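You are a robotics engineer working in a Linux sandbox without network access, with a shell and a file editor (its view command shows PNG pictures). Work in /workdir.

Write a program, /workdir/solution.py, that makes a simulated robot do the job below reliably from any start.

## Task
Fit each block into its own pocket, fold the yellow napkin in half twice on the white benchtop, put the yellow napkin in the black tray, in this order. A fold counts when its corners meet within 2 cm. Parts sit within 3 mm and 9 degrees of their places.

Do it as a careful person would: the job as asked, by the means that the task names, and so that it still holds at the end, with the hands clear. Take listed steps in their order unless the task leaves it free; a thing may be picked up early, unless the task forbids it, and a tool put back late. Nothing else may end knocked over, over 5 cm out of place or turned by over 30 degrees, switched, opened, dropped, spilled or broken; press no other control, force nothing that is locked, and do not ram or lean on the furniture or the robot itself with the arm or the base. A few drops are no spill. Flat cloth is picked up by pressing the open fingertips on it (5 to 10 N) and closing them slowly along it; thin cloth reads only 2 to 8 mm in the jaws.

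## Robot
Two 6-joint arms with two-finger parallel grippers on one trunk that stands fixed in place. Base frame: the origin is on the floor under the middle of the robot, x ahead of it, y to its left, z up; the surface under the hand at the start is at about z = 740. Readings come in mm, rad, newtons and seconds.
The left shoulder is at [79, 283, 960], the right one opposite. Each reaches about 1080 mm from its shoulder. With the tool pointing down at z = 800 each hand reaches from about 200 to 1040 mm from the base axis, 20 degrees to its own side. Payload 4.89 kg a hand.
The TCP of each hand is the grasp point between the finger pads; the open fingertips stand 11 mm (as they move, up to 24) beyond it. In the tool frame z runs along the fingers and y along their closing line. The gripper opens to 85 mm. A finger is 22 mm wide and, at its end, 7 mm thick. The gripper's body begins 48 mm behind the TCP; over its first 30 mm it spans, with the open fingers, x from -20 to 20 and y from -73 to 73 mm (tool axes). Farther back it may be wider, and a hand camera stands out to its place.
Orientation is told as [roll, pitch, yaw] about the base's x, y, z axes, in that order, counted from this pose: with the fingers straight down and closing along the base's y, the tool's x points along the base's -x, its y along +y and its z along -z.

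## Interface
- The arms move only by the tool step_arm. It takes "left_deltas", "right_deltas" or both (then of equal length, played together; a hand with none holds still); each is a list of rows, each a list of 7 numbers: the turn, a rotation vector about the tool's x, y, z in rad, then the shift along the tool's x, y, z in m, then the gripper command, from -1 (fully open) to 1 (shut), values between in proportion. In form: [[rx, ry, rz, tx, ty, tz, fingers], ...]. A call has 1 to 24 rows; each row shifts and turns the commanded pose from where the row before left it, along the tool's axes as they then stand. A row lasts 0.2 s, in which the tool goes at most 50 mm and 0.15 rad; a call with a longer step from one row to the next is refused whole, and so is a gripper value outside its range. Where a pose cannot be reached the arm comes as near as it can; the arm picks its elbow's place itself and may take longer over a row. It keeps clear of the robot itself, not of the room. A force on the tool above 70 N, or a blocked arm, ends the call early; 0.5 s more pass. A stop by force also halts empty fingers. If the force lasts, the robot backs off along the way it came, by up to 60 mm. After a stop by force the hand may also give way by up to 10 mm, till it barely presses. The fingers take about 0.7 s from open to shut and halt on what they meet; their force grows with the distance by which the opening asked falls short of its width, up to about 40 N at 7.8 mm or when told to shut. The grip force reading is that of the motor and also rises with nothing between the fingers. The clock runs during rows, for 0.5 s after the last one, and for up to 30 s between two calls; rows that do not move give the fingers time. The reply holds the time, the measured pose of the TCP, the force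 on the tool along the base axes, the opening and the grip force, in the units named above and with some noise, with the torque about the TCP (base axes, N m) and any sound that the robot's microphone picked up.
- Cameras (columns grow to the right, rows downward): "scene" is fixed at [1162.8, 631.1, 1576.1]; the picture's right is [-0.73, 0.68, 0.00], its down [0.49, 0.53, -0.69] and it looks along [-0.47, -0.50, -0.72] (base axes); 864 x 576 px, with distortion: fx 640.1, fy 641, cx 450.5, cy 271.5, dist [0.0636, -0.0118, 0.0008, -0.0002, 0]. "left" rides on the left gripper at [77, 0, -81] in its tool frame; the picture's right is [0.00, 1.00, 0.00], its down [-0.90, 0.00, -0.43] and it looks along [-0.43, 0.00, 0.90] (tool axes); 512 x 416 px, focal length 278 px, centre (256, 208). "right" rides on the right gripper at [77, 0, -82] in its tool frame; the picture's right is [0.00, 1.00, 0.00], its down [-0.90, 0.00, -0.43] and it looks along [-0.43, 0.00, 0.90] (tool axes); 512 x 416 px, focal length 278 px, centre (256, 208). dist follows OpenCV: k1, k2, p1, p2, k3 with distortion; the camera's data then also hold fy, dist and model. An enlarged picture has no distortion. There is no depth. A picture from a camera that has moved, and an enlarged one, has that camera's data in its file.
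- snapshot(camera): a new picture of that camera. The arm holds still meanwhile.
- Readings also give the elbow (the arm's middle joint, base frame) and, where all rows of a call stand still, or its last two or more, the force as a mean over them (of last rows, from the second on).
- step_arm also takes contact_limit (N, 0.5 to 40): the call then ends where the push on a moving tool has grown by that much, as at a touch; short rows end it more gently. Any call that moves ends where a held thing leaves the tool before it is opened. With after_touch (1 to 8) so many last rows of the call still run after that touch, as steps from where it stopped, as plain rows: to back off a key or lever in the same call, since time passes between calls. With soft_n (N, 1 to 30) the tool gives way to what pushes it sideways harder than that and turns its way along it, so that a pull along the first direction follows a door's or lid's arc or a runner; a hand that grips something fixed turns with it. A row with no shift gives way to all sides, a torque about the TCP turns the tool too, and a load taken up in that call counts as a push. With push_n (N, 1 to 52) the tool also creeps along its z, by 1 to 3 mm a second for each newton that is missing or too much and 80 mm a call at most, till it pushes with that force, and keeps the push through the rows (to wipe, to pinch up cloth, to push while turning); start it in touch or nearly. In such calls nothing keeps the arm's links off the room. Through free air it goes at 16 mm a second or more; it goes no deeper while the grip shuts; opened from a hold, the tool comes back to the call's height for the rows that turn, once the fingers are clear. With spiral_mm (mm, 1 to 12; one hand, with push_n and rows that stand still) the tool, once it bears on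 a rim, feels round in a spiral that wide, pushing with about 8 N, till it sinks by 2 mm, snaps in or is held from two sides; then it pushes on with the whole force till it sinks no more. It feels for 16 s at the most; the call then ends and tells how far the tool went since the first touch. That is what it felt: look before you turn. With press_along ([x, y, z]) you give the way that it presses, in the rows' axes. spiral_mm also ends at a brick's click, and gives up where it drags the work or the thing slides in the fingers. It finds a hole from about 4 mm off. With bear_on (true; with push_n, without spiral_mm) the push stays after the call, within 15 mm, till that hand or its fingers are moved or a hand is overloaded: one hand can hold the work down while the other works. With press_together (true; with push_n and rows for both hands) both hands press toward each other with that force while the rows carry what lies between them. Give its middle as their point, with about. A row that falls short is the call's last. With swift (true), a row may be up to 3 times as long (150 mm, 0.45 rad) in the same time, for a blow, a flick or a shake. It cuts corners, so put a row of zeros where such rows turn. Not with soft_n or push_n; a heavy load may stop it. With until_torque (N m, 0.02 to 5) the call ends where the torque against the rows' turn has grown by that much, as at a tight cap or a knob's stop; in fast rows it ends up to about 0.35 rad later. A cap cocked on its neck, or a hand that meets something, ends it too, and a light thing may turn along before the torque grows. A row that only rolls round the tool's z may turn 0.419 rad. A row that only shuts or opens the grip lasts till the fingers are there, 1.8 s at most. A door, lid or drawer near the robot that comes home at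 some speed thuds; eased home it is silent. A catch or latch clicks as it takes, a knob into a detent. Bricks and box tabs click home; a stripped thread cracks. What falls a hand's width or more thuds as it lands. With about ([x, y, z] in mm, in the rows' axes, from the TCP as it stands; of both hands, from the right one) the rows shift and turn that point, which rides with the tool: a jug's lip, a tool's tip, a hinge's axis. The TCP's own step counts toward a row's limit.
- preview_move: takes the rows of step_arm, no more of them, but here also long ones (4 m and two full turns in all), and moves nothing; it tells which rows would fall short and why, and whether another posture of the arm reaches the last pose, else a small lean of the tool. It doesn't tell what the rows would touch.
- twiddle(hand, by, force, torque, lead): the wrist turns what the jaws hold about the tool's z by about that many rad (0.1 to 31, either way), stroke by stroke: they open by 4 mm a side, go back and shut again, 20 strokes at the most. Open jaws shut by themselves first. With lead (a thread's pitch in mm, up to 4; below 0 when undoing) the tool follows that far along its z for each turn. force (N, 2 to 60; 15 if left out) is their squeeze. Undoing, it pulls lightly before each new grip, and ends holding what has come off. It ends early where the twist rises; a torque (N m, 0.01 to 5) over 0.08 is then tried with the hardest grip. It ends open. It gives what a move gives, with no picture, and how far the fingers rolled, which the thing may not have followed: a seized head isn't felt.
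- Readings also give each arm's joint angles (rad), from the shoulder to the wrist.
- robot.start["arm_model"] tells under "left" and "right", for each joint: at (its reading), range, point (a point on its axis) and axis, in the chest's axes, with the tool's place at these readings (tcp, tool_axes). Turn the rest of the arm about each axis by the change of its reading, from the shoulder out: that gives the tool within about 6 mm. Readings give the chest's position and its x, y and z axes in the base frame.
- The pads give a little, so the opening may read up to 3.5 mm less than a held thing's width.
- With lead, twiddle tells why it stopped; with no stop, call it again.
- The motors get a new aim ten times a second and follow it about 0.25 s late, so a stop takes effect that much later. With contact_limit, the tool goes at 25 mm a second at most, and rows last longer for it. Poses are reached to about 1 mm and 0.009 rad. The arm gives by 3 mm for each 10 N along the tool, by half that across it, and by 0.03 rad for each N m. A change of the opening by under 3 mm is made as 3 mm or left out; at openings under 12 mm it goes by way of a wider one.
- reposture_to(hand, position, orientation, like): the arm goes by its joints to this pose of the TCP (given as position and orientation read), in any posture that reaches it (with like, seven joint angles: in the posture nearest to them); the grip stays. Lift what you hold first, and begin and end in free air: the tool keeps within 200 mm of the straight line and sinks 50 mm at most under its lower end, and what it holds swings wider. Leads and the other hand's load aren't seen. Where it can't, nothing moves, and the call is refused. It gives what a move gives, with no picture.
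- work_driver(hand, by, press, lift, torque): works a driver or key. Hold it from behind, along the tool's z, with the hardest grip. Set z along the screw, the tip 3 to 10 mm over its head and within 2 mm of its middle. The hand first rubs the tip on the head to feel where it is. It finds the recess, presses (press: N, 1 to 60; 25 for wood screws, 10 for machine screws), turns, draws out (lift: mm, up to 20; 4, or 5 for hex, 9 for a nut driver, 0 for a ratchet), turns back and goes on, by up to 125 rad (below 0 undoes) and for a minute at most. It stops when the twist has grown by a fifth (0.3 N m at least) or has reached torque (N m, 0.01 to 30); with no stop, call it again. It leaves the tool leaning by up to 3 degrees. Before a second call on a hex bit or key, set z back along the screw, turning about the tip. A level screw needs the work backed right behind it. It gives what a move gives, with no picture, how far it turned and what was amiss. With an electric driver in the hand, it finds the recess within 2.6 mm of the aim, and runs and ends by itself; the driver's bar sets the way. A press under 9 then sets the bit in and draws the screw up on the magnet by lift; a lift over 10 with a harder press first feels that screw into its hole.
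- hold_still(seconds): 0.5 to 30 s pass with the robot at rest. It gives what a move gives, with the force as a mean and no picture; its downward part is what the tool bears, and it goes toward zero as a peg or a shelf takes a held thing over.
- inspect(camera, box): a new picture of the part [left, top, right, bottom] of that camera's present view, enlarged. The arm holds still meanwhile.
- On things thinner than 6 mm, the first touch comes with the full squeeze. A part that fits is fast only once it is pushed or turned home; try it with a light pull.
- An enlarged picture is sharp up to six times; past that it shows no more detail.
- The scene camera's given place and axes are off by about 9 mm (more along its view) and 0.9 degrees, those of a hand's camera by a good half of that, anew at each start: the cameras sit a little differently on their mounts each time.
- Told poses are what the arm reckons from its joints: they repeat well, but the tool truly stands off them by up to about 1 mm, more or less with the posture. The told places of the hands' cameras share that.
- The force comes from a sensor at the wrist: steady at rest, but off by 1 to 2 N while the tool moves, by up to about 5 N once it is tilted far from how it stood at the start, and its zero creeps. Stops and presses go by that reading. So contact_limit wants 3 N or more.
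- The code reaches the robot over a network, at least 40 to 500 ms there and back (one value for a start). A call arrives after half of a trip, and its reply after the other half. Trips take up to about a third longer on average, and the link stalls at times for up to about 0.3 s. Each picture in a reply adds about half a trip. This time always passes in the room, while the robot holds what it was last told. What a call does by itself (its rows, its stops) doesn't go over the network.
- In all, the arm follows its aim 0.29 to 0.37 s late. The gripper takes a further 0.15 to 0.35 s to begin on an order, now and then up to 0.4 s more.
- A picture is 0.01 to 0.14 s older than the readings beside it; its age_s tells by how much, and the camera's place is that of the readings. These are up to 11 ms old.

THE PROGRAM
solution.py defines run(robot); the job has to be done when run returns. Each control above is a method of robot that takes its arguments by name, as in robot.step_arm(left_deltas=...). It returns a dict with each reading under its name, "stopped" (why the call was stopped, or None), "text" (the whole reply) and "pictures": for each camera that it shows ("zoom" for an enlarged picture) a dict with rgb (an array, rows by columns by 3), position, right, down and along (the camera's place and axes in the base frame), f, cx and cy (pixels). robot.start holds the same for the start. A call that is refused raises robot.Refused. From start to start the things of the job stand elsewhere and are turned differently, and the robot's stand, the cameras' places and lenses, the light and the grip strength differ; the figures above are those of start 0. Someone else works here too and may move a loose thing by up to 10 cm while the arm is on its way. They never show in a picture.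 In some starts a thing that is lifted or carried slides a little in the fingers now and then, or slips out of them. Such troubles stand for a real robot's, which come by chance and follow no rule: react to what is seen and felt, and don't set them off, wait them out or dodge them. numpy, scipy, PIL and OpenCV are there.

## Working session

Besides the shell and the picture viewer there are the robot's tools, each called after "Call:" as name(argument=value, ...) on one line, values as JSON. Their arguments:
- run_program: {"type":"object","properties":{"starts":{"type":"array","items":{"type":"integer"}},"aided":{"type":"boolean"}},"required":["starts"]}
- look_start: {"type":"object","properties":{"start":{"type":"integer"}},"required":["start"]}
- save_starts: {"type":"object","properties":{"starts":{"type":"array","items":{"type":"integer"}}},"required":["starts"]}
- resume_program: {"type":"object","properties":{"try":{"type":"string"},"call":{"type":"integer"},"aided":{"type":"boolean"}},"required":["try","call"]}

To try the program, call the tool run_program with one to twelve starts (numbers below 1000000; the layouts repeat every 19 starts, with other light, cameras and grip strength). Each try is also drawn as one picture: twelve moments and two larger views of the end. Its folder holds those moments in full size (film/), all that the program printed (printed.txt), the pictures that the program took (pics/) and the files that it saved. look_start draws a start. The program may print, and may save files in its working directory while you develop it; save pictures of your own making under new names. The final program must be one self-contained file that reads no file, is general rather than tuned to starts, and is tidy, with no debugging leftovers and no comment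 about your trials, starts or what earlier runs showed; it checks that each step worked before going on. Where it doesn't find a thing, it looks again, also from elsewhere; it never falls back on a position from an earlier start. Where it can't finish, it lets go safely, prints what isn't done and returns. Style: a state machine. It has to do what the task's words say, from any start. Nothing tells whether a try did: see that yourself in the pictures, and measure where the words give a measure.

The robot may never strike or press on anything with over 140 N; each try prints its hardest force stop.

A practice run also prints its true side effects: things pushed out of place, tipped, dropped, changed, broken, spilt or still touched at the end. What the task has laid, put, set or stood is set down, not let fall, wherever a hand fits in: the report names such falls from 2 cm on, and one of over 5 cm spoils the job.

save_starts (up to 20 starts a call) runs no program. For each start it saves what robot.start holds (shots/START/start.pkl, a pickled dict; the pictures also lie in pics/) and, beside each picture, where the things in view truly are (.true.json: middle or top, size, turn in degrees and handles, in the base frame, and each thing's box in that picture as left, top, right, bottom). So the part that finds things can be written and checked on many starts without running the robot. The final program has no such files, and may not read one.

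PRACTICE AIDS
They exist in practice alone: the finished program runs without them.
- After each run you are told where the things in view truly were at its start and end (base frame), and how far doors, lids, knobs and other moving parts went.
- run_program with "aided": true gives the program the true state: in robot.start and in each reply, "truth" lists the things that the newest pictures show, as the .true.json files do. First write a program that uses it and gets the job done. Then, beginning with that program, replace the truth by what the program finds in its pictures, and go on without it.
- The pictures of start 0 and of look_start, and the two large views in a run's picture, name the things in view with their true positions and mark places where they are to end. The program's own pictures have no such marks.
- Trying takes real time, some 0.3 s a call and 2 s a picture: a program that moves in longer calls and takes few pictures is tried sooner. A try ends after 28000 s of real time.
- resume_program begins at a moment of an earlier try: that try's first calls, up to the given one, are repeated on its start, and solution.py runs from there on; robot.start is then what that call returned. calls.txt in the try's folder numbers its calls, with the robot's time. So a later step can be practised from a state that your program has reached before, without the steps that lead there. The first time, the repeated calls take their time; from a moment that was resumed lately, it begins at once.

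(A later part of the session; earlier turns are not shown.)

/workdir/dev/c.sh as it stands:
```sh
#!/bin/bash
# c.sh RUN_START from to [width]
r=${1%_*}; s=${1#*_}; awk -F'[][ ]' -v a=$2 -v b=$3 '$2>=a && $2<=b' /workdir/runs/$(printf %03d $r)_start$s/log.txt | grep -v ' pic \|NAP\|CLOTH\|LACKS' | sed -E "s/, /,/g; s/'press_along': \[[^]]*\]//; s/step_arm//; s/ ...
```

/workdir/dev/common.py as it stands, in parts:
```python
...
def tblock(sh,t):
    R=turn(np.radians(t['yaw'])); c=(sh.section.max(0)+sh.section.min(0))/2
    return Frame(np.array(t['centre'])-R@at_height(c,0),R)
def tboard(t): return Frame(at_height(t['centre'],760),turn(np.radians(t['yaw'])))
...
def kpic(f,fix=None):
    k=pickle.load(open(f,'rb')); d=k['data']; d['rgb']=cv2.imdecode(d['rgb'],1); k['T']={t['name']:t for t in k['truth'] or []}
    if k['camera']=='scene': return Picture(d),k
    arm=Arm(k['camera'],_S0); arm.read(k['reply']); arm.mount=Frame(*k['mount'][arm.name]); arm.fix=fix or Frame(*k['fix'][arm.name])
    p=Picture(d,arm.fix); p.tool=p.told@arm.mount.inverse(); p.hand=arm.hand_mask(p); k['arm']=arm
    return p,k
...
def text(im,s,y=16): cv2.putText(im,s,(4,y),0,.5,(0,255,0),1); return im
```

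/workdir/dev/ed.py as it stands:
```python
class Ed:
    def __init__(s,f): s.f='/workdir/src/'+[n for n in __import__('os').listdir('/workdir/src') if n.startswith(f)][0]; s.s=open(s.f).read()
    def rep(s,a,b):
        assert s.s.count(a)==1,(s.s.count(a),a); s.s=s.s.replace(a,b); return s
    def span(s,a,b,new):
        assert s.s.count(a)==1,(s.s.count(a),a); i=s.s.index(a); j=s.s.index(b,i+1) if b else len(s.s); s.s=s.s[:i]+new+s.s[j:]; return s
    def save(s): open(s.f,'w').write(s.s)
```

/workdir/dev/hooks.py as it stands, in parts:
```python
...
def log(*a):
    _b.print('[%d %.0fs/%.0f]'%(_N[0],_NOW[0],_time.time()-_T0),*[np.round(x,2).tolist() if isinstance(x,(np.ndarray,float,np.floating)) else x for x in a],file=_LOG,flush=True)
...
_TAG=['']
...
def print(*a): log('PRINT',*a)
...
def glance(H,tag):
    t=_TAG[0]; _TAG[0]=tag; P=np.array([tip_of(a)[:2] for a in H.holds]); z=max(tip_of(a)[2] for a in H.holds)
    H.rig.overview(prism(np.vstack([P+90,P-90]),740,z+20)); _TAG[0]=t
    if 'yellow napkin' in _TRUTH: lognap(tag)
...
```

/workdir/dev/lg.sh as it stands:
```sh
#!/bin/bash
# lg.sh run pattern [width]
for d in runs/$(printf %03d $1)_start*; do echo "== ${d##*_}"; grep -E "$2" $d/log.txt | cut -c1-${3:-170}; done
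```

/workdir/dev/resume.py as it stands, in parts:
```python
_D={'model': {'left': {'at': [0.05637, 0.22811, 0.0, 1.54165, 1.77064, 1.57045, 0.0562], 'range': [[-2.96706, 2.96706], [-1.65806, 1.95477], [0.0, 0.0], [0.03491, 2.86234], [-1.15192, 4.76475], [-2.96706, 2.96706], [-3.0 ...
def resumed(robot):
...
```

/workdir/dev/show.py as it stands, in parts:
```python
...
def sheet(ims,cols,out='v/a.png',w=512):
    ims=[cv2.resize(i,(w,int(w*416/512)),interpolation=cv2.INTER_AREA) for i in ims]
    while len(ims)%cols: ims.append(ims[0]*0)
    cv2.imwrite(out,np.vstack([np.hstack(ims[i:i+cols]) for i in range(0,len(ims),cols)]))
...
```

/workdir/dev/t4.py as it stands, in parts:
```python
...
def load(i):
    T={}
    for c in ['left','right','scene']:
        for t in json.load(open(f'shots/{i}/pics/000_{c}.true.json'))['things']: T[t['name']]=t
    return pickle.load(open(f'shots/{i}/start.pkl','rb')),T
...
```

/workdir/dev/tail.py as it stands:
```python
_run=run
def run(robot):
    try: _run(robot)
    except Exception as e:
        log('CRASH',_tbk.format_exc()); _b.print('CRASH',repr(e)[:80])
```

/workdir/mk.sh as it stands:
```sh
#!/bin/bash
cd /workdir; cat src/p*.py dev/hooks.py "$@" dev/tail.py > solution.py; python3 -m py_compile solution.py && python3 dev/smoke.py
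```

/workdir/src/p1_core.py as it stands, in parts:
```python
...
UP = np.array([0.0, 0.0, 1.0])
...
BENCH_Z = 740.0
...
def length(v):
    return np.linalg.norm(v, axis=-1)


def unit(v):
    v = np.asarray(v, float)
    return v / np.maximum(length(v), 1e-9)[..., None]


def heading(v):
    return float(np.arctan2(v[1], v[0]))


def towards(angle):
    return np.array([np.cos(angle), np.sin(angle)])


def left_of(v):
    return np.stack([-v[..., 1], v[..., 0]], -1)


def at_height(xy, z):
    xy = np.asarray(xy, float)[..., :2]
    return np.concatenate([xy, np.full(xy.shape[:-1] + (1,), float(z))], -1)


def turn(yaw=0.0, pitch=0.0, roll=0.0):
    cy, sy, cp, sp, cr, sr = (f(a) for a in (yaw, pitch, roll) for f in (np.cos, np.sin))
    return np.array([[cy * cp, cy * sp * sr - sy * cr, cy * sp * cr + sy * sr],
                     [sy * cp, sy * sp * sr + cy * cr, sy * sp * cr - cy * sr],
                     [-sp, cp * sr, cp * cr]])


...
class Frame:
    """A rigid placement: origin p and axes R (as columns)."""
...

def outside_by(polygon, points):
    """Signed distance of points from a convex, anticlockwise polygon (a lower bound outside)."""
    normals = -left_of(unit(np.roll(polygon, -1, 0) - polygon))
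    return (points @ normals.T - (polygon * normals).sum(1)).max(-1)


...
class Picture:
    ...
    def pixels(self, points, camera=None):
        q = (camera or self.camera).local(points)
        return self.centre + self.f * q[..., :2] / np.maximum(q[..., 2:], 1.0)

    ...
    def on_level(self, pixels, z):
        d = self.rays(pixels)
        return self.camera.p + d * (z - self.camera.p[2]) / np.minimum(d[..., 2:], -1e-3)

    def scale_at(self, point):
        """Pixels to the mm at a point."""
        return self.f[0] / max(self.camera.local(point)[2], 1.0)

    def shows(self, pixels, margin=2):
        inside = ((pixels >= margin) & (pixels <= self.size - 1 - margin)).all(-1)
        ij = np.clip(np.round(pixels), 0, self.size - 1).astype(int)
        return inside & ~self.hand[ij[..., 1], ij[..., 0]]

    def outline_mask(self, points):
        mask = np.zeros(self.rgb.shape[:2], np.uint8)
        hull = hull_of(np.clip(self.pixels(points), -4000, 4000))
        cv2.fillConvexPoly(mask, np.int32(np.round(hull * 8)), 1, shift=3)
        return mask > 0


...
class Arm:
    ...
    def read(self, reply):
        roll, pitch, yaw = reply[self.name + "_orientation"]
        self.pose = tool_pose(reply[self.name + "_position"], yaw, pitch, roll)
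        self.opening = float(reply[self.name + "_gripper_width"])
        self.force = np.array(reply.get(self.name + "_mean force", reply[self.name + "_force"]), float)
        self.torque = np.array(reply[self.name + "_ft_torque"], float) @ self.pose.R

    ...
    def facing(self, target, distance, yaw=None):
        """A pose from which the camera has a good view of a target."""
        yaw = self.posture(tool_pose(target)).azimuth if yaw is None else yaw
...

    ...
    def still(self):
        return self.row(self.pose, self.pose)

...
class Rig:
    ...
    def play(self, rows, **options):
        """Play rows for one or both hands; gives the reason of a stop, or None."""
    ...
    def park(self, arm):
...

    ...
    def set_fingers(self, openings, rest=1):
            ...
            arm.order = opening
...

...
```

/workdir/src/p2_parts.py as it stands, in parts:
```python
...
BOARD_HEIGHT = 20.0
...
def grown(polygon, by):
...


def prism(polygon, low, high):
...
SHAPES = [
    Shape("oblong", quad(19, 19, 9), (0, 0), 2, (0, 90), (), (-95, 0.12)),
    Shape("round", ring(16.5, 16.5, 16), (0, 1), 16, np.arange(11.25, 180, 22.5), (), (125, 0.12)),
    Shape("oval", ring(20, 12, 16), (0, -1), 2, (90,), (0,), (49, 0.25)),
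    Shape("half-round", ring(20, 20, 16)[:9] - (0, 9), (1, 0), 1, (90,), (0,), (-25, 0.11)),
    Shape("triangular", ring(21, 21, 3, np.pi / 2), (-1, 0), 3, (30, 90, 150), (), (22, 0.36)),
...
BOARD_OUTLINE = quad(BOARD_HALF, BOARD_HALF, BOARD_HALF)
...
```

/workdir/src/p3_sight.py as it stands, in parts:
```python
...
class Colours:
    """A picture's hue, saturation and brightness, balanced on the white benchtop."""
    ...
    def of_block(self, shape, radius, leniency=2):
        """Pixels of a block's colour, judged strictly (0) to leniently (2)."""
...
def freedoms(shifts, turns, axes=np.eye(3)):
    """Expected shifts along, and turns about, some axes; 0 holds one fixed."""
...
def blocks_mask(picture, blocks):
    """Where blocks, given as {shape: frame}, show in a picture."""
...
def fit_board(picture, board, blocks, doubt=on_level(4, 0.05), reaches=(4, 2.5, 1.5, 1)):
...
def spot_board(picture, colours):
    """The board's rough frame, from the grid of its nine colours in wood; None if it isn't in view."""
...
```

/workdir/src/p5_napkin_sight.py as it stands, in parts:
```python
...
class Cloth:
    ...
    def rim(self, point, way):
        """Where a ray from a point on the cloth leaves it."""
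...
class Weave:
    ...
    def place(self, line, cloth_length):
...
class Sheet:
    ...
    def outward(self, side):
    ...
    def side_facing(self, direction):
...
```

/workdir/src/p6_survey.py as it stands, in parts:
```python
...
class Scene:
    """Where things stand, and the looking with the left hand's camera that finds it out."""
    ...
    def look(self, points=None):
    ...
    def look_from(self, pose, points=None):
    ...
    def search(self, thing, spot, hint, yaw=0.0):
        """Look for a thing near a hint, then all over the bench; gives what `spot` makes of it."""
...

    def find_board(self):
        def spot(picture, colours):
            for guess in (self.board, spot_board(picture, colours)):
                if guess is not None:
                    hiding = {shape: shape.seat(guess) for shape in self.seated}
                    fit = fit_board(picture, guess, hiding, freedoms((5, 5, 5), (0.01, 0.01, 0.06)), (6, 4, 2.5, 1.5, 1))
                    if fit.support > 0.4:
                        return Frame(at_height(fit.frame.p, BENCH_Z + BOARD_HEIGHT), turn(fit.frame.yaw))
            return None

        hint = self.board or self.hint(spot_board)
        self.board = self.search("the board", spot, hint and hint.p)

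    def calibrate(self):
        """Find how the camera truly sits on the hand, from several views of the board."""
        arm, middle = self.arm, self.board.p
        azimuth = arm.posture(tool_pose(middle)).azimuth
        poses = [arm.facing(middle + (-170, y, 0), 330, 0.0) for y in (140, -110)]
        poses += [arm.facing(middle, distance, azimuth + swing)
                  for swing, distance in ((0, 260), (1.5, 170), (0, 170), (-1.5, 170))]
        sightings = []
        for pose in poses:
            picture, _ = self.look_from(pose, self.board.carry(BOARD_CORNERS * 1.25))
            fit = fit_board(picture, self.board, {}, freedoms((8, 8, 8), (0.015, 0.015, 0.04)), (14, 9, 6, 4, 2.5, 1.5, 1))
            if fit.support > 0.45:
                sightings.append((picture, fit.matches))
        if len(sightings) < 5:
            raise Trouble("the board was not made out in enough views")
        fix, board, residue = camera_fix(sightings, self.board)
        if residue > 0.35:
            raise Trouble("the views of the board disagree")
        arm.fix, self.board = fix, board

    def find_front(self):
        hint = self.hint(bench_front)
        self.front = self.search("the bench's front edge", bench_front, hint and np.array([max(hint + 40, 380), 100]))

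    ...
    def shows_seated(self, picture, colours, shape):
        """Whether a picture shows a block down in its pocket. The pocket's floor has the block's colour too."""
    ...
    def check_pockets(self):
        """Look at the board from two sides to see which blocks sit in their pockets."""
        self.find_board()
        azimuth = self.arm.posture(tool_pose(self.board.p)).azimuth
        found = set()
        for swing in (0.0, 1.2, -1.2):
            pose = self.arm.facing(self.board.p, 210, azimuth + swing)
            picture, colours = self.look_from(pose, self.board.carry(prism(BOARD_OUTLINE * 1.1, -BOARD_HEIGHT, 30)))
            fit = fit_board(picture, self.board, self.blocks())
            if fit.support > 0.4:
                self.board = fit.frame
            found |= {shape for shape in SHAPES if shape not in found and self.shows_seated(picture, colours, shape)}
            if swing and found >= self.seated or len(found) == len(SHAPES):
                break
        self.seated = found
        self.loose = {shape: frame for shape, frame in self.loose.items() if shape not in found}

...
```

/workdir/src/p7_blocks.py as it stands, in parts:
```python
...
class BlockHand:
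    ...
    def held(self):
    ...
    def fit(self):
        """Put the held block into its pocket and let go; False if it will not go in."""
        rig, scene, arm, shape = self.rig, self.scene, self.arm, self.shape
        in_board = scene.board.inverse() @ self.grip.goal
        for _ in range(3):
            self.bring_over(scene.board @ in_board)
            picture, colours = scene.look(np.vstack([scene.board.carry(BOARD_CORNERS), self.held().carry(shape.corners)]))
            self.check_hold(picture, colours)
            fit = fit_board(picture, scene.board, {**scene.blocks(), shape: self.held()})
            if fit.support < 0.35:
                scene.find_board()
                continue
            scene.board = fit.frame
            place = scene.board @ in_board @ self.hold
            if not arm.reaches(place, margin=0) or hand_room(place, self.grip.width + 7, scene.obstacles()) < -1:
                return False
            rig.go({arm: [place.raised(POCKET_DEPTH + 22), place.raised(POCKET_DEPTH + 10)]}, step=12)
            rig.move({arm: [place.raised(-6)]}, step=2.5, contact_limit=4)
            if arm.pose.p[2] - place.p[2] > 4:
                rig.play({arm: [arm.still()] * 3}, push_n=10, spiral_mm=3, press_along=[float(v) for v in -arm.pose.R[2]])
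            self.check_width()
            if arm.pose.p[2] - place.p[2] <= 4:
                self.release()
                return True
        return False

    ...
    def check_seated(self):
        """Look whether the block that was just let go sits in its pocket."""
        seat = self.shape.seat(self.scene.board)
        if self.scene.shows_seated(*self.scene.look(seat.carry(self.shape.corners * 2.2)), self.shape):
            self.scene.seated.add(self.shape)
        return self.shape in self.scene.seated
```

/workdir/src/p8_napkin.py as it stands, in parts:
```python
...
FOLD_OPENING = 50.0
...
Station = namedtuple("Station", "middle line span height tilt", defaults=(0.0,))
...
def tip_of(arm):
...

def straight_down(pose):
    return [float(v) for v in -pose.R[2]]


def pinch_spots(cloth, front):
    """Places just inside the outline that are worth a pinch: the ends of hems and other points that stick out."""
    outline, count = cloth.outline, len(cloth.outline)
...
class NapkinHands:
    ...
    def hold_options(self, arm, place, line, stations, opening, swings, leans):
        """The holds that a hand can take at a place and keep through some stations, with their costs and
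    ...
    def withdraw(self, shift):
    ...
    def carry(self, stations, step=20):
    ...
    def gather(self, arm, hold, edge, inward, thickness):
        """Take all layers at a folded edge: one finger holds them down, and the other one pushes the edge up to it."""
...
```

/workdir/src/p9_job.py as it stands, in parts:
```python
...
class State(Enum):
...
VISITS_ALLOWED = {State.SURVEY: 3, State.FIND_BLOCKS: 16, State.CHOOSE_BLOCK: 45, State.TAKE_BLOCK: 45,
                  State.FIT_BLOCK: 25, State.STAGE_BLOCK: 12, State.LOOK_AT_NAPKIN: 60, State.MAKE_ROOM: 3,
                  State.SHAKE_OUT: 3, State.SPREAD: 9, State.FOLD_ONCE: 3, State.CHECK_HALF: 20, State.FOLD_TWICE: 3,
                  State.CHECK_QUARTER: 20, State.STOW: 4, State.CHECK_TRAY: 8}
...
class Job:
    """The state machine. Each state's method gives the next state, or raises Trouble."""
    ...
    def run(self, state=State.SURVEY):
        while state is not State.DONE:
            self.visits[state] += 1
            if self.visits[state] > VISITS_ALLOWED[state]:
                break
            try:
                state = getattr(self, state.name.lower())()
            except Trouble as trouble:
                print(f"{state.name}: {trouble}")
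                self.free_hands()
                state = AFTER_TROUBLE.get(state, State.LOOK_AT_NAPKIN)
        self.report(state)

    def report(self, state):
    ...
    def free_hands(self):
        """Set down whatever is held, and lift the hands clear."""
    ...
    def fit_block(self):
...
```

```bash
cd /workdir; python3 dev/sh.py 4 400 37_8 150,156,158,160,164,255,259,263 x; dev/c.sh 37_8 248 254 260; grep 'truly\|board' runs/037_start8/*.txt | head -3 | cut -c1-300; python3 - <<'EOF'
import pickle
for n in (150,156,160,255,259):
    k=pickle.load(open(f'/workdir/runs/037_start8/k/{n:03d}.pkl','rb'))
    print(n,[(t['name'][:6],t.get('centre'),t.get('yaw'),t.get('tilt')) for t in k['truth'] if t['name'].startswith(('block b','trap','oval'))])
EOF
```

```text
248 9  l p[544.2,135.4,848.9] a[1.515,0.007,0.0] f[0.4,-0.9,-0.2] t-0.04 w23.9
249 HOLD oval kept now-exp [0.0,0.0,0.0] [0.0,0.0,0.0] true-exp [-0.18,-0.11,0.2] 1
250 3  l p[545.9,135.4,815.9] a[1.515,-0.0,-0.007] f[0.5,-0.6,0.2] t-0.08 w23.9
251 12 {lim4} l p[545.7,135.7,804.7] a[1.515,-0.005,0.002] f[0.4,-0.5,-0.6] t-0.07 w23.9 stopped in row 7 (left hand): touch
252 3 {push10,'spiral_mm': 3,} l p[543.9,139.3,792.6] a[1.501,-0.0,0.002] f[-0.6,-0.2,7.7] t-0.23 w23.9 the left tool went since the first touch: [-1.8,3.4,-0.1]
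253 2  l p[543.9,139.3,792.7] a[1.501,-0.002,0.002] f[0.8,-1.1,0.1] t-0.08 w30.7
254 6  l p[543.9,142.2,854.3] a[1.518,-0.002,0.002] f[0.4,-0.7,-0.4] t-0.05 w30.7
150 [('block ', [607.0, 133.0, 750.0], -93.0, 0), ('oval b', [499.0, 345.0, 761.0], 52.0, 0), ('trapez', [548.0, 79.0, 821.0], -93.0, 0)]
156 [('block ', [600.0, 132.0, 750.0], -93.0, 0), ('oval b', [499.0, 345.0, 761.0], 52.0, 0), ('trapez', [541.0, 80.0, 768.0], -93.0, 0)]
160 [('block ', [600.0, 132.0, 750.0], -93.0, 0), ('oval b', [499.0, 345.0, 761.0], 52.0, 0), ('trapez', [541.0, 80.0, 768.0], -93.0, 0)]
255 [('block ', [600.0, 135.0, 750.0], -94.0, 0), ('oval b', [544.0, 139.0, 768.0], 86.0, 0), ('trapez', [541.0, 82.0, 768.0], -94.0, 0)]
259 [('block ', [600.0, 135.0, 750.0], -94.0, 0), ('oval b', [544.0, 139.0, 768.0], 86.0, 0), ('trapez', [541.0, 82.0, 768.0], -94.0, 0)]
```

View /workdir/v/a.png

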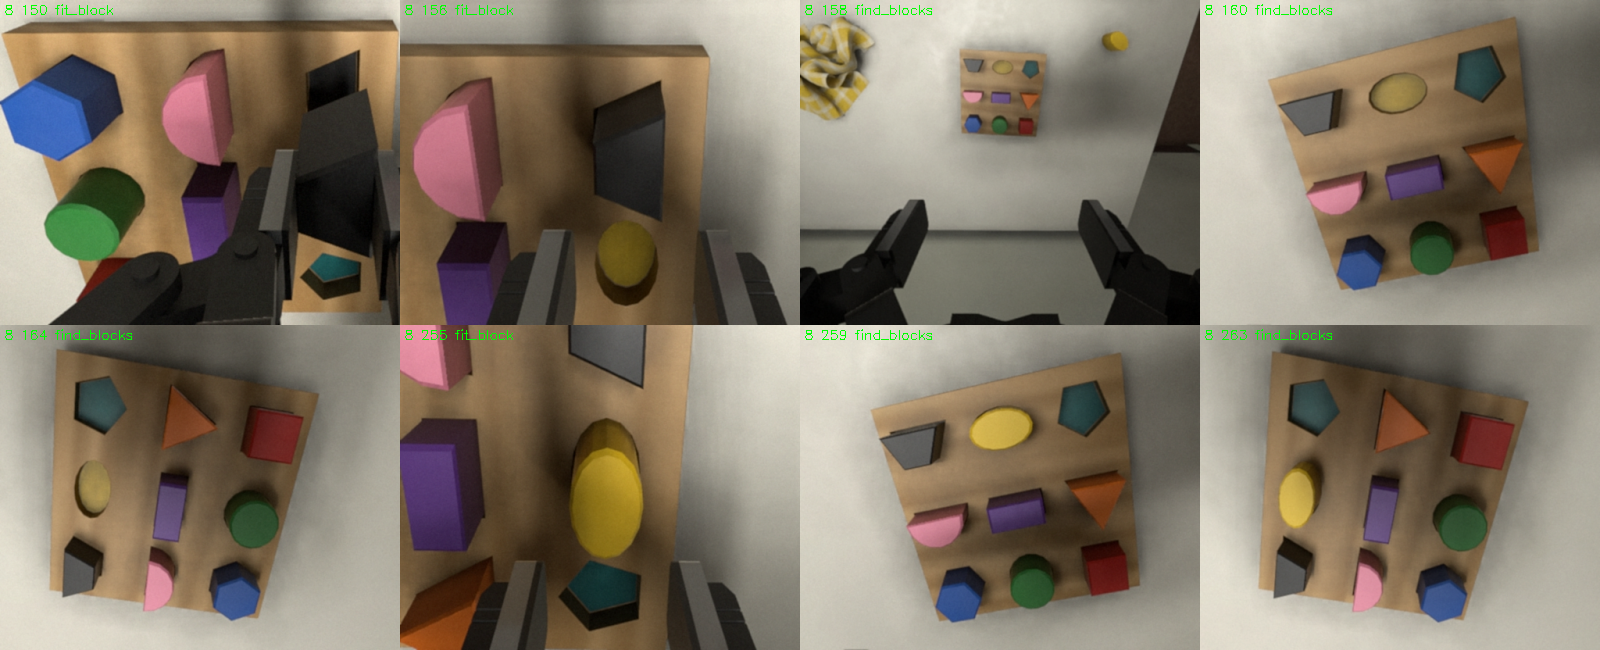

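```bash
cd /workdir; cat dev/common.py; grep -E 'PRINT|FOUND' runs/037_start10/log.txt | cut -c1-140 | head -8; cat > dev/q1.py <<'EOF'
exec(open('dev/common.py').read())
import glob,sys
def seat_info(picture,colours,shape,board,seated):
    seat=shape.seat(board)
    blocks={s:s.seat(board) for s in seated if s is not shape}
    d=length(seat.p-picture.camera.p)
    hidden=blocks_mask(picture,{s:f for s,f in blocks.items() if length(f.p-picture.camera.p)<d})
    whole = picture.outline_mask(seat.carry(shape.corners))
    proud = whole & ~hidden & ~picture.hand & ~picture.outline_mask(board.carry(at_height(grown(shape.rim, 1.5), 0)))
    col=colours.of_block(shape, 36 * picture.scale_at(seat.p), 1)[proud].mean() if proud.any() else 0
    fit = fit_block(picture, shape, seat, freedoms((1, 1, 4), (0.03, 0.03, 0.05)), (4, 2, 1), hidden, inner=True)
    return proud.sum()/whole.sum(),col,fit.support,length(fit.frame.p-seat.p),fit.frame.lean
EOF
ls runs/037_start10/k | tr '\n' ' ' | cut -c1-900
```

```text
import json,pickle,glob,sys,os,time
for _f in sorted(glob.glob('/workdir/src/p*.py')): exec(compile(open(_f).read(),_f,'exec'))
def start(i):
    T={}
    for c in ['left','right','scene']:
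        for t in json.load(open(f'/workdir/shots/{i}/pics/000_{c}.true.json'))['things']: T[t['name']]=t
    return pickle.load(open(f'/workdir/shots/{i}/start.pkl','rb')),T
def tblock(sh,t):
    R=turn(np.radians(t['yaw'])); c=(sh.section.max(0)+sh.section.min(0))/2
    return Frame(np.array(t['centre'])-R@at_height(c,0),R)
def tboard(t): return Frame(at_height(t['centre'],760),turn(np.radians(t['yaw'])))
_S0=start(0)[0]
def kpic(f,fix=None):
    k=pickle.load(open(f,'rb')); d=k['data']; d['rgb']=cv2.imdecode(d['rgb'],1); k['T']={t['name']:t for t in k['truth'] or []}
    if k['camera']=='scene': return Picture(d),k
    arm=Arm(k['camera'],_S0); arm.read(k['reply']); arm.mount=Frame(*k['mount'][arm.name]); arm.fix=fix or Frame(*k['fix'][arm.name])
    p=Picture(d,arm.fix); p.tool=p.told@arm.mount.inverse(); p.hand=arm.hand_mask(p); k['arm']=arm
    return p,k
def sheet(ims,cols,out='/workdir/v/a.png',w=512):
    h=int(w*ims[0].shape[0]/ims[0].shape[1])
    ims=[cv2.resize(np.ascontiguousarray(i[...,::-1]),(w,h),interpolation=cv2.INTER_AREA) for i in ims]
    while len(ims)%cols: ims.append(ims[0]*0)
    cv2.imwrite(out,np.vstack([np.hstack(ims[i:i+cols]) for i in range(0,len(ims),cols)]))
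def text(im,s,y=16): cv2.putText(im,s,(4,y),0,.5,(0,255,0),1); return im
[35 55s/61] FOUND 0 {'oblo': 1.8, 'roun': 0.8, 'oval': 1.7, 'half': 1.3, 'squa': 1.3, 'hexa': 0.7, 'pent': 1.0, 'trap': 0.6, 'tria': 0.9}
[92 158s/183] PRINT FIT_BLOCK: the half-round block will not go into its pocket
[108 186s/212] FOUND 3 {'oblo': 1.9, 'oval': 1.5, 'half': 0.7, 'pent': 1.1, 'trap': 0.5, 'tria': 1.2}
[216 347s/385] FOUND 7 {'oval': 222.2, 'trap': 13.0}
[240 391s/427] FOUND 7 {'oval': 13.2, 'trap': 13.0}
[260 425s/460] FOUND 7 {'oval': 222.0, 'trap': 13.0}
[280 459s/494] FOUND 7 {'oval': 13.2, 'trap': 13.0}
[300 493s/528] FOUND 7 {'oval': 222.4, 'trap': 13.0}
002.pkl 004.pkl 006.pkl 008.pkl 010.pkl 012.pkl 014.pkl 016.pkl 017.pkl 019.pkl 020.pkl 022.pkl 023.pkl 025.pkl 027.pkl 029.pkl 031.pkl 033.pkl 035.pkl 037.pkl 040.pkl 043.pkl 045.pkl 051.pkl 053.pkl 056.pkl 059.pkl 061.pkl 067.pkl 069.pkl 072.pkl 075.pkl 077.pkl 082.pkl 084.pkl 087.pkl 090.pkl 092.pkl 098.pkl 100.pkl 102.pkl 104.pkl 106.pkl 108.pkl 110.pkl 113.pkl 116.pkl 118.pkl 123.pkl 125.pkl 128.pkl 131.pkl 133.pkl 138.pkl 140.pkl 143.pkl 146.pkl 148.pkl 153.pkl 155.pkl 158.pkl 161.pkl 163.pkl 168.pkl 170.pkl 173.pkl 176.pkl 178.pkl 183.pkl 185.pkl 188.pkl 191.pkl 193.pkl 198.pkl 200.pkl 202.pkl 204.pkl 206.pkl 208.pkl 210.pkl 212.pkl 214.pkl 216.pkl 218.pkl 220.pkl 222.pkl 224.pkl 226.pkl 228.pkl 230.pkl 232.pkl 234.pkl 236.pkl 238.pkl 240.pkl 242.pkl 244.pkl 246.pkl 248.pkl 250.pkl 252.pkl 254.pkl 256.pkl 258.pkl 260.pkl 262.pkl 264.pkl 266.pkl 268.pkl 270.pkl 272.pkl 274.pkl 276.
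```

```bash
cd /workdir; cat >> dev/q1.py <<'EOF'
ims=[]
for run,nums in (('037_start10',(193,198,202,204,206)),('037_start8',(255,259,261,263))):
  for n in nums:
    p,k=kpic(f'runs/{run}/k/{n:03d}.pkl'); c=Colours(p,k['tint']); b=tboard(k['T']['block board'])
    f=fit_board(p,b,{s:s.seat(b) for s in SHAPES}); b2=f.frame
    print(run,n,k['tag'],'board sup %.2f'%f.support,(b2.p-b.p).round(1),'cam',(p.camera.p-b.p).round())
    for s in SHAPES:
        if s.name in('oval','trapezoid'): print('   ',s.name,np.round(seat_info(p,c,s,b2,SHAPES),2))
    if run.endswith('10'): ims.append(text(p.rgb.copy(),str(n)))
p,k=kpic('runs/037_start5/k/019.pkl'); ims.append(p.rgb)
p,k=kpic('runs/037_start5/k/021.pkl'); ims.append(p.rgb)
p,k=kpic('runs/037_start5/k/017.pkl'); ims.append(p.rgb)
sheet(ims,4,w=400)
EOF
python3 dev/q1.py; dev/c.sh 37_10 76 92 200
```

```text
037_start10 193 fit_block board sup 0.73 [ 0.4 -1.   0. ] cam [-12. 114. 165.]
    oval [0.05 0.04 0.   0.   0.  ]
    trapezoid [0.02 0.   0.   0.   0.  ]
037_start10 198 fit_block board sup 1.00 [-0.2 -0.8  0. ] cam [-13. 113. 174.]
    oval [0.11 0.51 0.68 1.44 0.  ]
    trapezoid [0.12 0.   0.2  0.45 0.  ]
037_start10 202 find_blocks board sup 0.88 [ 0.7 -1.   0. ] cam [-74.   7. 289.]
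    oval [0.05 0.95 0.82 0.62 0.01]
    trapezoid [0.19 0.11 0.8  1.47 0.03]
037_start10 204 find_blocks board sup 0.85 [ 0.3 -1.2  0. ] cam [-35. -68. 289.]
    oval [0.15 0.99 0.65 0.73 0.01]
    trapezoid [0.05 0.07 0.65 0.75 0.01]
037_start10 206 find_blocks board sup 0.99 [ 0.5 -0.9  0. ] cam [-17.  71. 289.]
    oval [0.2  0.96 0.48 3.06 0.01]
    trapezoid [0.33 0.24 0.77 1.26 0.01]
037_start8 255 fit_block board sup 0.80 [ 0. -0.  0.] cam [-58. -70. 182.]
    oval [0.27 0.97 0.77 0.59 0.  ]
    trapezoid [0.18 0.24 1.   2.51 0.01]
037_start8 259 find_blocks board sup 0.90 [ 0.4 -0.7  0. ] cam [-75.  19. 298.]
    oval [0.06 0.77 0.82 1.79 0.01]
    trapezoid [0.19 0.05 0.77 0.77 0.03]
037_start8 261 find_blocks board sup 0.99 [-0.5 -0.9  0. ] cam [-44. -63. 298.]
    oval [0.14 1.   0.38 0.26 0.01]
    trapezoid [0.04 0.   0.68 3.83 0.01]
037_start8 263 find_blocks board sup 0.99 [-0.3 -0.7  0. ] cam [ -9.  75. 298.]
    oval [0.2  0.96 0.46 0.88 0.01]
    trapezoid [0.33 0.06 0.75 0.89 0.  ]
76 9  l p[877.9,298.2,845.1] a[1.611,-0.0,0.009] f[0.6,0.0,0.1] t0.01 w28.1
77 HOLD square CHANGED now-exp [0.49,-1.74,-6.61] [7.0,0.0,1.0] true-exp [0.32,-0.31,-8.7] 5
78 3  l p[879.0,303.9,820.8] a[1.576,0.119,-0.005] f[0.2,0.3,0.3] t-0.01 w28.1
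79 12 {lim4} l p[878.8,304.0,800.2] a[1.578,0.126,0.0] f[-0.4,0.0,0.5] t0.05 w28.1 stopped in row 11 (left hand): touch
80 2  l p[879.2,304.7,800.1] a[1.578,0.126,0.0] f[-0.2,0.3,0.1] t-0.01 w35.3
81 6  l p[879.0,303.6,864.8] a[1.578,0.126,0.0] f[0.1,0.9,-0.3] t0.01 w35.3
82 STATE choose_block square
82 GRIP half-round pocket w 20.0 cost 11.45 [180.0,-0.0,0.0]
82 STATE take_block half-round
83 17  l p[719.6,487.0,865.4] a[-0.323,-0.005,0.0] f[-0.6,0.4,-0.1] t-0.03 w38.0
84 TRACK half-round 0.55 ok true-last [-1.15,0.58,0.0] true-seen [-0.42,0.91,0.0]
85 2  l p[718.1,484.7,817.4] a[-0.323,0.005,0.002] f[0.3,0.0,-0.1] t0.02 w38.0
86 7 {lim5} l p[718.3,485.5,784.7] a[-0.322,-0.003,-0.002] f[0.0,-0.3,0.4] t-0.07 w38.0
87 TRACK half-round 0.3 ok true-last [-0.42,0.91,0.0] true-seen [-0.48,1.37,0.0]
88 2  l p[718.3,485.5,784.7] a[-0.322,-0.003,-0.002] f[-0.1,-0.2,0.2] t-0.03 w20.0
89 5  l p[718.5,485.5,846.3] a[-0.322,-0.003,-0.002] f[-0.2,-0.1,0.4] t-0.05 w20.0
90 HOLD half-round kept now-exp [0.0,0.0,0.0] [0.0,0.0,0.0] true-exp [-0.78,0.64,0.4] 0
90 STATE fit_block half-round
91 17  l p[826.1,185.0,847.1] a[1.592,-0.002,0.0] f[-0.3,-0.0,-0.1] t0.06 w20.0
92 HOLD half-round CHANGED now-exp [0.65,-6.55,10.6] [3.0,0.0,4.0] true-exp [-0.09,-1.3,-0.4] 0
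92 PRINT FIT_BLOCK: the half-round block will not go into its pocket
```

View /workdir/v/a.png

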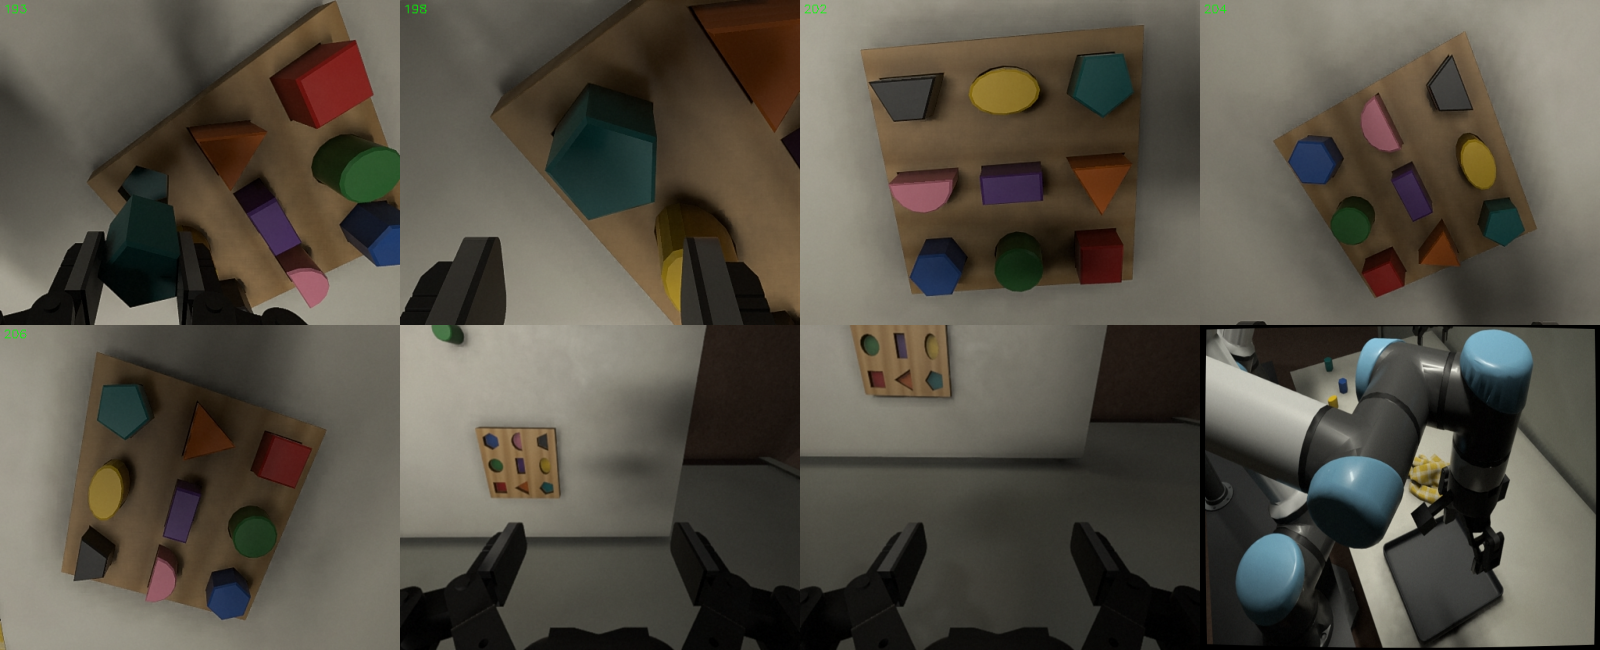

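```bash
cd /workdir; python3 - <<'EOF'
exec(open('dev/ed.py').read())
e=Ed('p6')
e.span("    def find_board(self):","    def calibrate(self):",'''    def find_board(self):
        def spot(picture, colours):
            fits = [fit_board(picture, guess, {shape: shape.seat(guess) for shape in self.seated},
                              freedoms((5, 5, 5), (0.01, 0.01, 0.06)), (6, 4, 2.5, 1.5, 1))
                    for guess in (self.board, spot_board(picture, colours)) if guess is not None]
            fit = max(fits, key=lambda fit: fit.support, default=None)
            if fit is None or fit.support < 0.4:
                return None
            return Frame(at_height(fit.frame.p, BENCH_Z + BOARD_HEIGHT), turn(fit.frame.yaw))

        hint = self.board or self.hint(spot_board)
        self.board = self.search("the board", spot, hint and hint.p)

    def track_board(self, picture, blocks):
        """Follow the board, which may have been nudged; False if the picture does not show it clearly."""
        near, far = (fit_board(picture, self.board, blocks, on_level(reaches[0], 0.05), reaches)
                     for reaches in ((4, 2.5, 1.5, 1), (12, 8, 5, 3, 1.5, 1)))
        fit = far if far.support > near.support + 0.1 else near
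        if fit.support > 0.35:
            self.board = fit.frame
        return fit.support > 0.35

''')
e.rep('''        hint = self.hint(bench_front)
        self.front = self.search("the bench's front edge", bench_front, hint and np.array([max(hint + 40, 380), 100]))''',
'''        x = max((self.hint(bench_front) or 0) + 40, 380)
        self.front = self.search("the bench's front edge", bench_front, np.array([x, 100]))''')
e.span("        proud = whole & ~hidden","        fit = fit_block(picture, shape, seat, freedoms((1, 1, 4)",'''        pocket, top = (picture.outline_mask(self.board.carry(at_height(rim, 0))) for rim in (grown(shape.rim, 1.5), BOARD_OUTLINE))
        proud = whole & top & ~pocket & ~hidden & ~picture.hand
        own = colours.of_block(shape, 0, 1) if shape.colour else colours.saturation < 0.15
        if proud.sum() <= 0.12 * whole.sum() or own[proud].mean() < 0.35:
            return False
''')
e.span("        for swing in (0.0, 1.2, -1.2):","            found |= {shape",'''        for swing, ahead in ((0.0, 100), (1.2, 100), (-1.2, 100), (0.6, 30)):
            pose = self.arm.facing(self.board.p - ahead * at_height(towards(azimuth + swing), 0), 210, azimuth + swing)
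            picture, colours = self.look_from(pose, self.board.carry(prism(BOARD_OUTLINE * 1.1, -BOARD_HEIGHT, 30)))
            self.track_board(picture, self.blocks())
''')
e.rep("Look at the board from two sides to see","Look at the board from several sides to see")
e.save()
e=Ed('p7')
e.rep('''            fit = fit_board(picture, scene.board, {**scene.blocks(), shape: self.held()})
            if fit.support < 0.35:
                scene.find_board()
                continue
            scene.board = fit.frame
''','''            if not scene.track_board(picture, {**scene.blocks(), shape: self.held()}):
                scene.find_board()
                continue
''')
e.rep('''            if arm.pose.p[2] - place.p[2] > 4:
                rig.play({arm: [arm.still()] * 3}, push_n=10, spiral_mm=3, press_along=[float(v) for v in -arm.pose.R[2]])
''','''            for feeling in (dict(push_n=6), dict(push_n=10, spiral_mm=3)):
                if arm.pose.p[2] - place.p[2] > 4:
                    rig.play({arm: [arm.still()] * 5}, press_along=straight_down(arm.pose), **feeling)
''')
e.span("        seat = self.shape.seat(self.scene.board)\n        if self.scene.shows_seated","        return self.shape in self.scene.seated",'''        scene, seat = self.scene, self.shape.seat(self.scene.board)
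        picture, colours = scene.look(seat.carry(self.shape.corners * 2.2))
        scene.track_board(picture, {**scene.blocks(), self.shape: seat})
        if scene.shows_seated(picture, colours, self.shape):
            scene.seated.add(self.shape)
''')
e.rep("return self.shape in self.scene.seated","return self.shape in scene.seated")
e.save()
e=Ed('p8'); e.rep('''def straight_down(pose):
    return [float(v) for v in -pose.R[2]]


''',''); e.save()
e=Ed('p1'); e.rep('''def outside_by(polygon''','''def straight_down(pose):
    """The way down, in a tool's axes."""
    return [float(v) for v in -pose.R[2]]


def outside_by(polygon'''); e.save()
e=Ed('p9'); e.rep('''        self.report(state)
''','''        self.free_hands()
        self.report(state)
'''); e.save()
EOF
cat > dev/q2.py <<'EOF'
exec(open('dev/common.py').read())
# offline: seated test on all fit_block / find_blocks pictures against truth
import collections
cnt=collections.Counter()
for s in (0,3,8,10,11):
  for f in sorted(glob.glob(f'runs/037_start{s}/k/*.pkl'))[:110]:
    k=pickle.load(open(f,'rb'))
    if k['camera']!='left' or k['tag'] not in('find_blocks','fit_block'): continue
    p,k=kpic(f)
    if 'block board' not in k['T'] or p.f[0]<300: continue
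    c=Colours(p,k['tint']); S=Scene.__new__(Scene); S.board=tboard(k['T']['block board']); S.loose={}
    true={sh for sh in SHAPES if sh.name+' block' in k['T'] and length(tblock(sh,k['T'][sh.name+' block']).p-sh.seat(S.board).p)<4}
    S.seated=true; S.track_board(p,S.blocks())
    for sh in SHAPES:
        if not p.shows(p.pixels(sh.seat(S.board).p)): continue
        r=S.shows_seated(p,c,sh); cnt[(sh.name[:5],sh in true,r)]+=1
        if r and sh not in true: print('FALSE POS',f,sh.name)
for sh in SHAPES: n=sh.name[:5]; print(n,'tp',cnt[n,True,True],'fn',cnt[n,True,False],'tn',cnt[n,False,False],'fp',cnt[n,False,True])
EOF
time python3 dev/q2.py; cat dev/a1.py; python3 dev/a1.py 37
```

```text
FALSE POS runs/037_start3/k/129.pkl oval
FALSE POS runs/037_start8/k/249.pkl oval
oblon tp 56 fn 7 tn 41 fp 0
round tp 61 fn 15 tn 26 fp 0
oval tp 22 fn 14 tn 54 fp 2
half- tp 50 fn 8 tn 36 fp 0
trian tp 43 fn 11 tn 37 fp 0
squar tp 42 fn 12 tn 23 fp 0
hexag tp 62 fn 5 tn 26 fp 0
penta tp 25 fn 5 tn 46 fp 0
trape tp 25 fn 15 tn 47 fp 0
import re,glob,sys,ast,numpy as np
for d in sorted(glob.glob('runs/%03d_*'%int(sys.argv[1]))):
    L=open(d+'/log.txt').read().split('\n')
    for i,l in enumerate(L):
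        if 'STATE fold_twice' in l:
            half=[x for x in L[:i] if 'NAP check_half' in x][-1]; H=np.array(ast.literal_eval(re.search(r'\[\[.*\]\]',half)[0]))
            led=[x for x in L[:i] if 'LEDGES' in x][-1]
            j=next((k for k in range(i,len(L)) if 'NAP h_fold_twice' in L[k] or 'PRINT' in L[k]))
            if 'PRINT' in L[j]: continue
            G=np.array(ast.literal_eval(re.search(r'\[\[.*\]\]',L[j])[0]))
            seq=[]
            for x in L[i:j]:
                if 'PINCHED' in x: seq.append(x.split('PINCHED')[1]); break
                m=re.search(r'l p\[.*?a\[(.*?)\] f\[(.*?)\] t(\S+) w(\S+)',x)
                if m: seq.append('%s/%s/%s'%(m[1].split(', ')[2],m[2].split(', ')[2],m[3]))
            o=np.argsort(-H[:,1]); print(d[-7:],l.split()[0],'+y:',[(int(H[k,0]),int(H[k,2]-740),int(G[k,2])) for k in o[:2]],'-y:',[(int(H[k,0]),int(H[k,2]-740),int(G[k,2])) for k in o[2:]],'\n     ',' '.join(seq[1:]),'ledge',re.search(r'\[\[(.*?)\]',led)[1].split(', ')[2])
_start0 [259 +y: [(604, 1, 777), (601, 1, 738)] -y: [(609, 2, 796), (614, 1, 733)] 
      0.001/0.2/-0.13 0.002/0.2/-0.12 0.005/2.5/-0.16 0.006/8.6/-0.32 0.006/11.7/-0.24 0.007/13.2/-0.20  [12.0, 6.8] ledge -2
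_start0 [394 +y: [(612, 1, 746), (609, 1, 788)] -y: [(602, 1, 764), (604, 1, 793)] 
      -0.004/0.6/-0.13 0.003/0.3/-0.09 0.005/1.9/-0.10 0.009/7.9/-0.41 0.01/12.0/-0.11 0.007/12.9/-0.20  [2.0, 3.6] ledge 0
_start0 [514 +y: [(604, 4, 769), (605, 5, 793)] -y: [(604, 9, 794), (609, 16, 799)] 
      0.004/0.3/-0.13 -0.003/-0.3/-0.04 0.004/1.5/-0.21 0.005/8.5/-0.35 0.005/11.7/-0.38 0.009/11.6/-0.16 0.012/12.9/-0.18  [3.2, 2.4] ledge -1
start11 [286 +y: [(611, 1, 788), (626, 1, 790)] -y: [(610, 3, 792), (610, 1, 787)] 
      -0.003/-0.1/0.06 0.005/0.5/0.04 -0.004/2.5/-0.02 -0.005/8.2/0.04 -0.005/13.4/0.08  [3.6, 4.4] ledge -1
_start2 [423 +y: [(505, 9, 793), (519, 8, 810)] -y: [(522, 21, 800), (513, 1, 773)] 
      0.001/-0.4/-0.13 -0.005/-0.0/-0.14 0.002/0.8/-0.11 0.004/11.2/-0.25 0.0/12.3/-0.04  [2.9, 3.8] ledge -1
_start3 [308 +y: [(507, 1, 788), (507, 1, 789)] -y: [(513, 5, 795), (524, 1, 756)] 
      0.001/0.3/-0.04 0.002/0.3/-0.10 -0.002/2.4/-0.05 0.0/9.1/-0.15 -0.007/13.0/0.09  [3.3, 2.9] ledge -2
_start3 [446 +y: [(517, 5, 772), (513, 4, 789)] -y: [(505, 1, 778), (510, 1, 791)] 
      -0.002/1.3/0.05 -0.002/1.4/0.03 -0.004/2.7/0.10 -0.008/8.5/0.19 -0.005/13.0/0.20  [3.5, 5.5] ledge -2
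_start4 [321 +y: [(456, 2, 791), (453, 1, 794)] -y: [(465, 13, 802), (453, 1, 771)] 
      -0.003/-1.4/0.04 -0.003/-1.0/0.06 0.0/-0.2/0.17 -0.005/9.7/0.14 -0.002/13.6/0.16  [3.2, 3.6] ledge 2
_start7 [256 +y: [(504, 2, 791), (501, 1, 792)] -y: [(504, 4, 797), (507, 6, 780)] 
      -0.002/-0.6/0.16 0.003/-1.0/0.09 -0.002/0.0/0.11 0.002/10.4/-0.07 -0.002/13.6/0.12  [4.3, 3.2] ledge -3
_start7 [429 +y: [(512, 1, 786), (508, 1, 807)] -y: [(505, 1, 792), (506, 1, 794)] 
      0.0/-1.2/0.04 -0.001/-1.3/0.05 0.003/0.8/0.05 0.0/9.6/-0.03 -0.007/13.0/0.04  [2.7, 3.5] ledge -1
_start9 [275 +y: [(469, 4, 801), (468, 12, 791)] -y: [(466, 2, 801), (463, 1, 771)] 
      0.002/-0.8/-0.08 -0.002/0.2/-0.04 -0.002/1.3/-0.00 -0.002/9.4/-0.08 -0.002/12.9/0.05  [5.9, 2.3] ledge 0
_start9 [404 +y: [(454, 1, 792), (469, 3, 802)] -y: [(458, 5, 802), (459, 5, 783)] 
      -0.002/-0.5/-0.03 -0.002/-0.2/-0.02 -0.002/1.7/-0.00 -0.004/9.8/-0.03 -0.007/13.1/0.01  [3.1, 3.9] ledge -2
real	0m19.509s
user	0m18.227s
sys	0m0.385s
```

```bash
cd /workdir
sed "s/'tray': \[770.0, -486.0\]/'tray': [770.0, -521.0]/" dev/resume.py > dev/resume521.py; cat dev/x8.py
cat > dev/f1.py <<'EOF'
GATHER_DEPTH=34.0
def _flip(self, edge, goal):
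    arm=self.rig.right; inward=unit(goal-edge); line=heading(left_of(inward)); d=GATHER_DEPTH
    mid=(edge+goal)/2; R=length(goal-edge)/2-d
    stations=[Station(mid-inward*R*np.cos(a),line,0,8+0.8*R*np.sin(a),-0.45*np.cos(a)*min(1,a*2)) for a in np.linspace(0.15,np.pi,12)]
    options = self.hold_options(arm, edge + 20 * inward, line, [stations[0], stations[-1]], FOLD_OPENING, (0,), (0,))
    _, hold, _ = min(options, key=lambda o: o[0])
    log('HOLD', hold, line, edge, goal)
    self.gather(arm, hold, edge, inward, 1.0)
    log('TIP',tip_of(arm)[:2]-edge)
    self.carry(stations[:6], step=12); glance(self,'h_flip')
    self.carry(stations[6:10], step=12); glance(self,'h_flip')
    self.carry(stations[10:], step=10); glance(self,'h_flip')
    self.rig.set_fingers({arm: 26})
    self.withdraw(10 * at_height(inward, 0) + 25 * UP)
def _ft(self):
    _TAG[0]='fold_twice'
    sheet, hands = self.sheet, self.napkin_hands
    out = sheet.outward(sheet.side_facing((0, -1))); m=sheet.corners.mean(0)
    self.rig.park(self.rig.left)
    _flip(hands, sheet.cloth.rim(m,out), sheet.cloth.rim(m,-out))
    self.napkin_hint = m-out*85
    return State.CHECK_QUARTER
Job.fold_twice=_ft
def run(robot):
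    job=resumed(robot); job.napkin_hint=np.array([690,-130.]); job.pale_on_top=True
    VISITS_ALLOWED[State.SHAKE_OUT]=0; VISITS_ALLOWED[State.STOW]=0; VISITS_ALLOWED[State.SPREAD]=0; VISITS_ALLOWED[State.FOLD_TWICE]=1
    job.run(State.CHECK_HALF)
EOF
./mk.sh dev/resume521.py dev/f1.py
```

```text
def run(robot):
    job=resumed(robot); job.tray_shift=-36; job.pale_on_top=False; job.visits[State.FOLD_ONCE]=1; job.napkin_hint=np.array([690,-215.]); job.run(State.CHECK_HALF)
smoke ok
```

Call:
resume_program(try="032_start15", call=333, aided=true)

```text
start 15: the program ran to its end; ended at 661 s after 23 calls; force stops 0; side effects: none; picture: runs/043_start15/film.png
truly, at the start (base frame, mm): block board middle [955.0, 77.0, 750.0], turned 40.0 degrees; square block middle [925.0, 253.0, 761.0], turned 166.0 degrees; round block middle [708.0, 32.0, 761.0], turned -103.0 degrees; hexagonal block middle [652.0, -49.0, 761.0], turned -45.0 degrees; triangular block middle [817.0, 362.0, 761.0], turned 133.0 degrees; oblong block middle [677.0, 112.0, 761.0], turned -30.0 degrees; half-round block middle [810.0, 13.0, 761.0], turned -86.0 degrees; pentagonal block middle [741.0, 303.0, 761.0], turned 18.0 degrees; oval block middle [792.0, 108.0, 761.0], turned -159.0 degrees; trapezoid block middle [647.0, 395.0, 761.0], turned -75.0 degrees; yellow napkin middle [818.0, -199.0, 760.0], its own corners [[808.0, -108.0, 741.0], [742.0, -179.0, 741.0], [819.0, -292.0, 741.0], [905.0, -139.0, 741.0]], 27% lying open; white benchtop top [925.0, -150.0, 740.0], turned -90.0 degrees; kit tray top [770.0, -485.0, 744.0], turned -90.0 degrees; black tray middle [770.0, -485.0, 755.0], turned -90.0 degrees
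truly, at the end (base frame, mm): block board middle [955.0, 77.0, 750.0], turned 40.0 degrees; square block middle [877.0, 84.0, 768.0], turned 129.0 degrees; round block middle [919.0, 119.0, 768.0], turned -95.0 degrees; hexagonal block middle [962.0, 155.0, 768.0], turned -21.0 degrees; triangular block middle [910.0, 37.0, 768.0], turned 160.0 degrees; oblong block middle [955.0, 77.0, 768.0], turned 39.0 degrees; half-round block middle [997.0, 114.0, 768.0], turned 40.0 degrees; pentagonal block middle [948.0, 0.0, 768.0], turned -33.0 degrees; oval block middle [990.0, 34.0, 768.0], turned -141.0 degrees; trapezoid block middle [1034.0, 69.0, 768.0], turned 40.0 degrees; yellow napkin middle [682.0, -213.0, 742.0], its own corners [[608.0, -48.0, 741.0], [610.0, -52.0, 756.0], [618.0, -387.0, 753.0], [611.0, -379.0, 747.0]], 50% lying open; white benchtop top [925.0, -150.0, 740.0], turned -90.0 degrees; kit tray top [770.0, -521.0, 744.0], turned -90.0 degrees
```

```bash
cd /workdir; dev/lg.sh 43 'PRINT|CRASH|GAPS|GATHER|TIP|HOLD|NAP' 200; python3 dev/sh.py 3 500 43_15 s_check_half,p_fold,h_flip,s_check_quarter
```

```text
== start15
[4 633s/9] NAP check_half [[608, -48, 741], [610, -52, 756], [618, -387, 753], [611, -379, 747]] open 0.5 top 757.0
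[4 633s/9] GAPS check_half [15, 339, 331, 335, 327, 12] MAX 339
[6 639s/14] HOLD Hold(yaw=3.141592653589793, pitch=0) -3.1 [692.07, -382.7] [677.12, -48.53]
[10 646s/21] GATHERED 40.3
[10 646s/21] PRINT FOLD_TWICE: the fingertips came to rest 26 mm over the bench
[18 660s/35] NAP check_half [[608, -48, 741], [610, -52, 756], [618, -387, 753], [611, -379, 747]] open 0.5 top 757.0
[18 660s/35] GAPS check_half [15, 339, 331, 335, 327, 12] MAX 339
[19 660s/36] PRINT Gave up at FOLD_TWICE: the napkin is not in the tray, folded twice.
```

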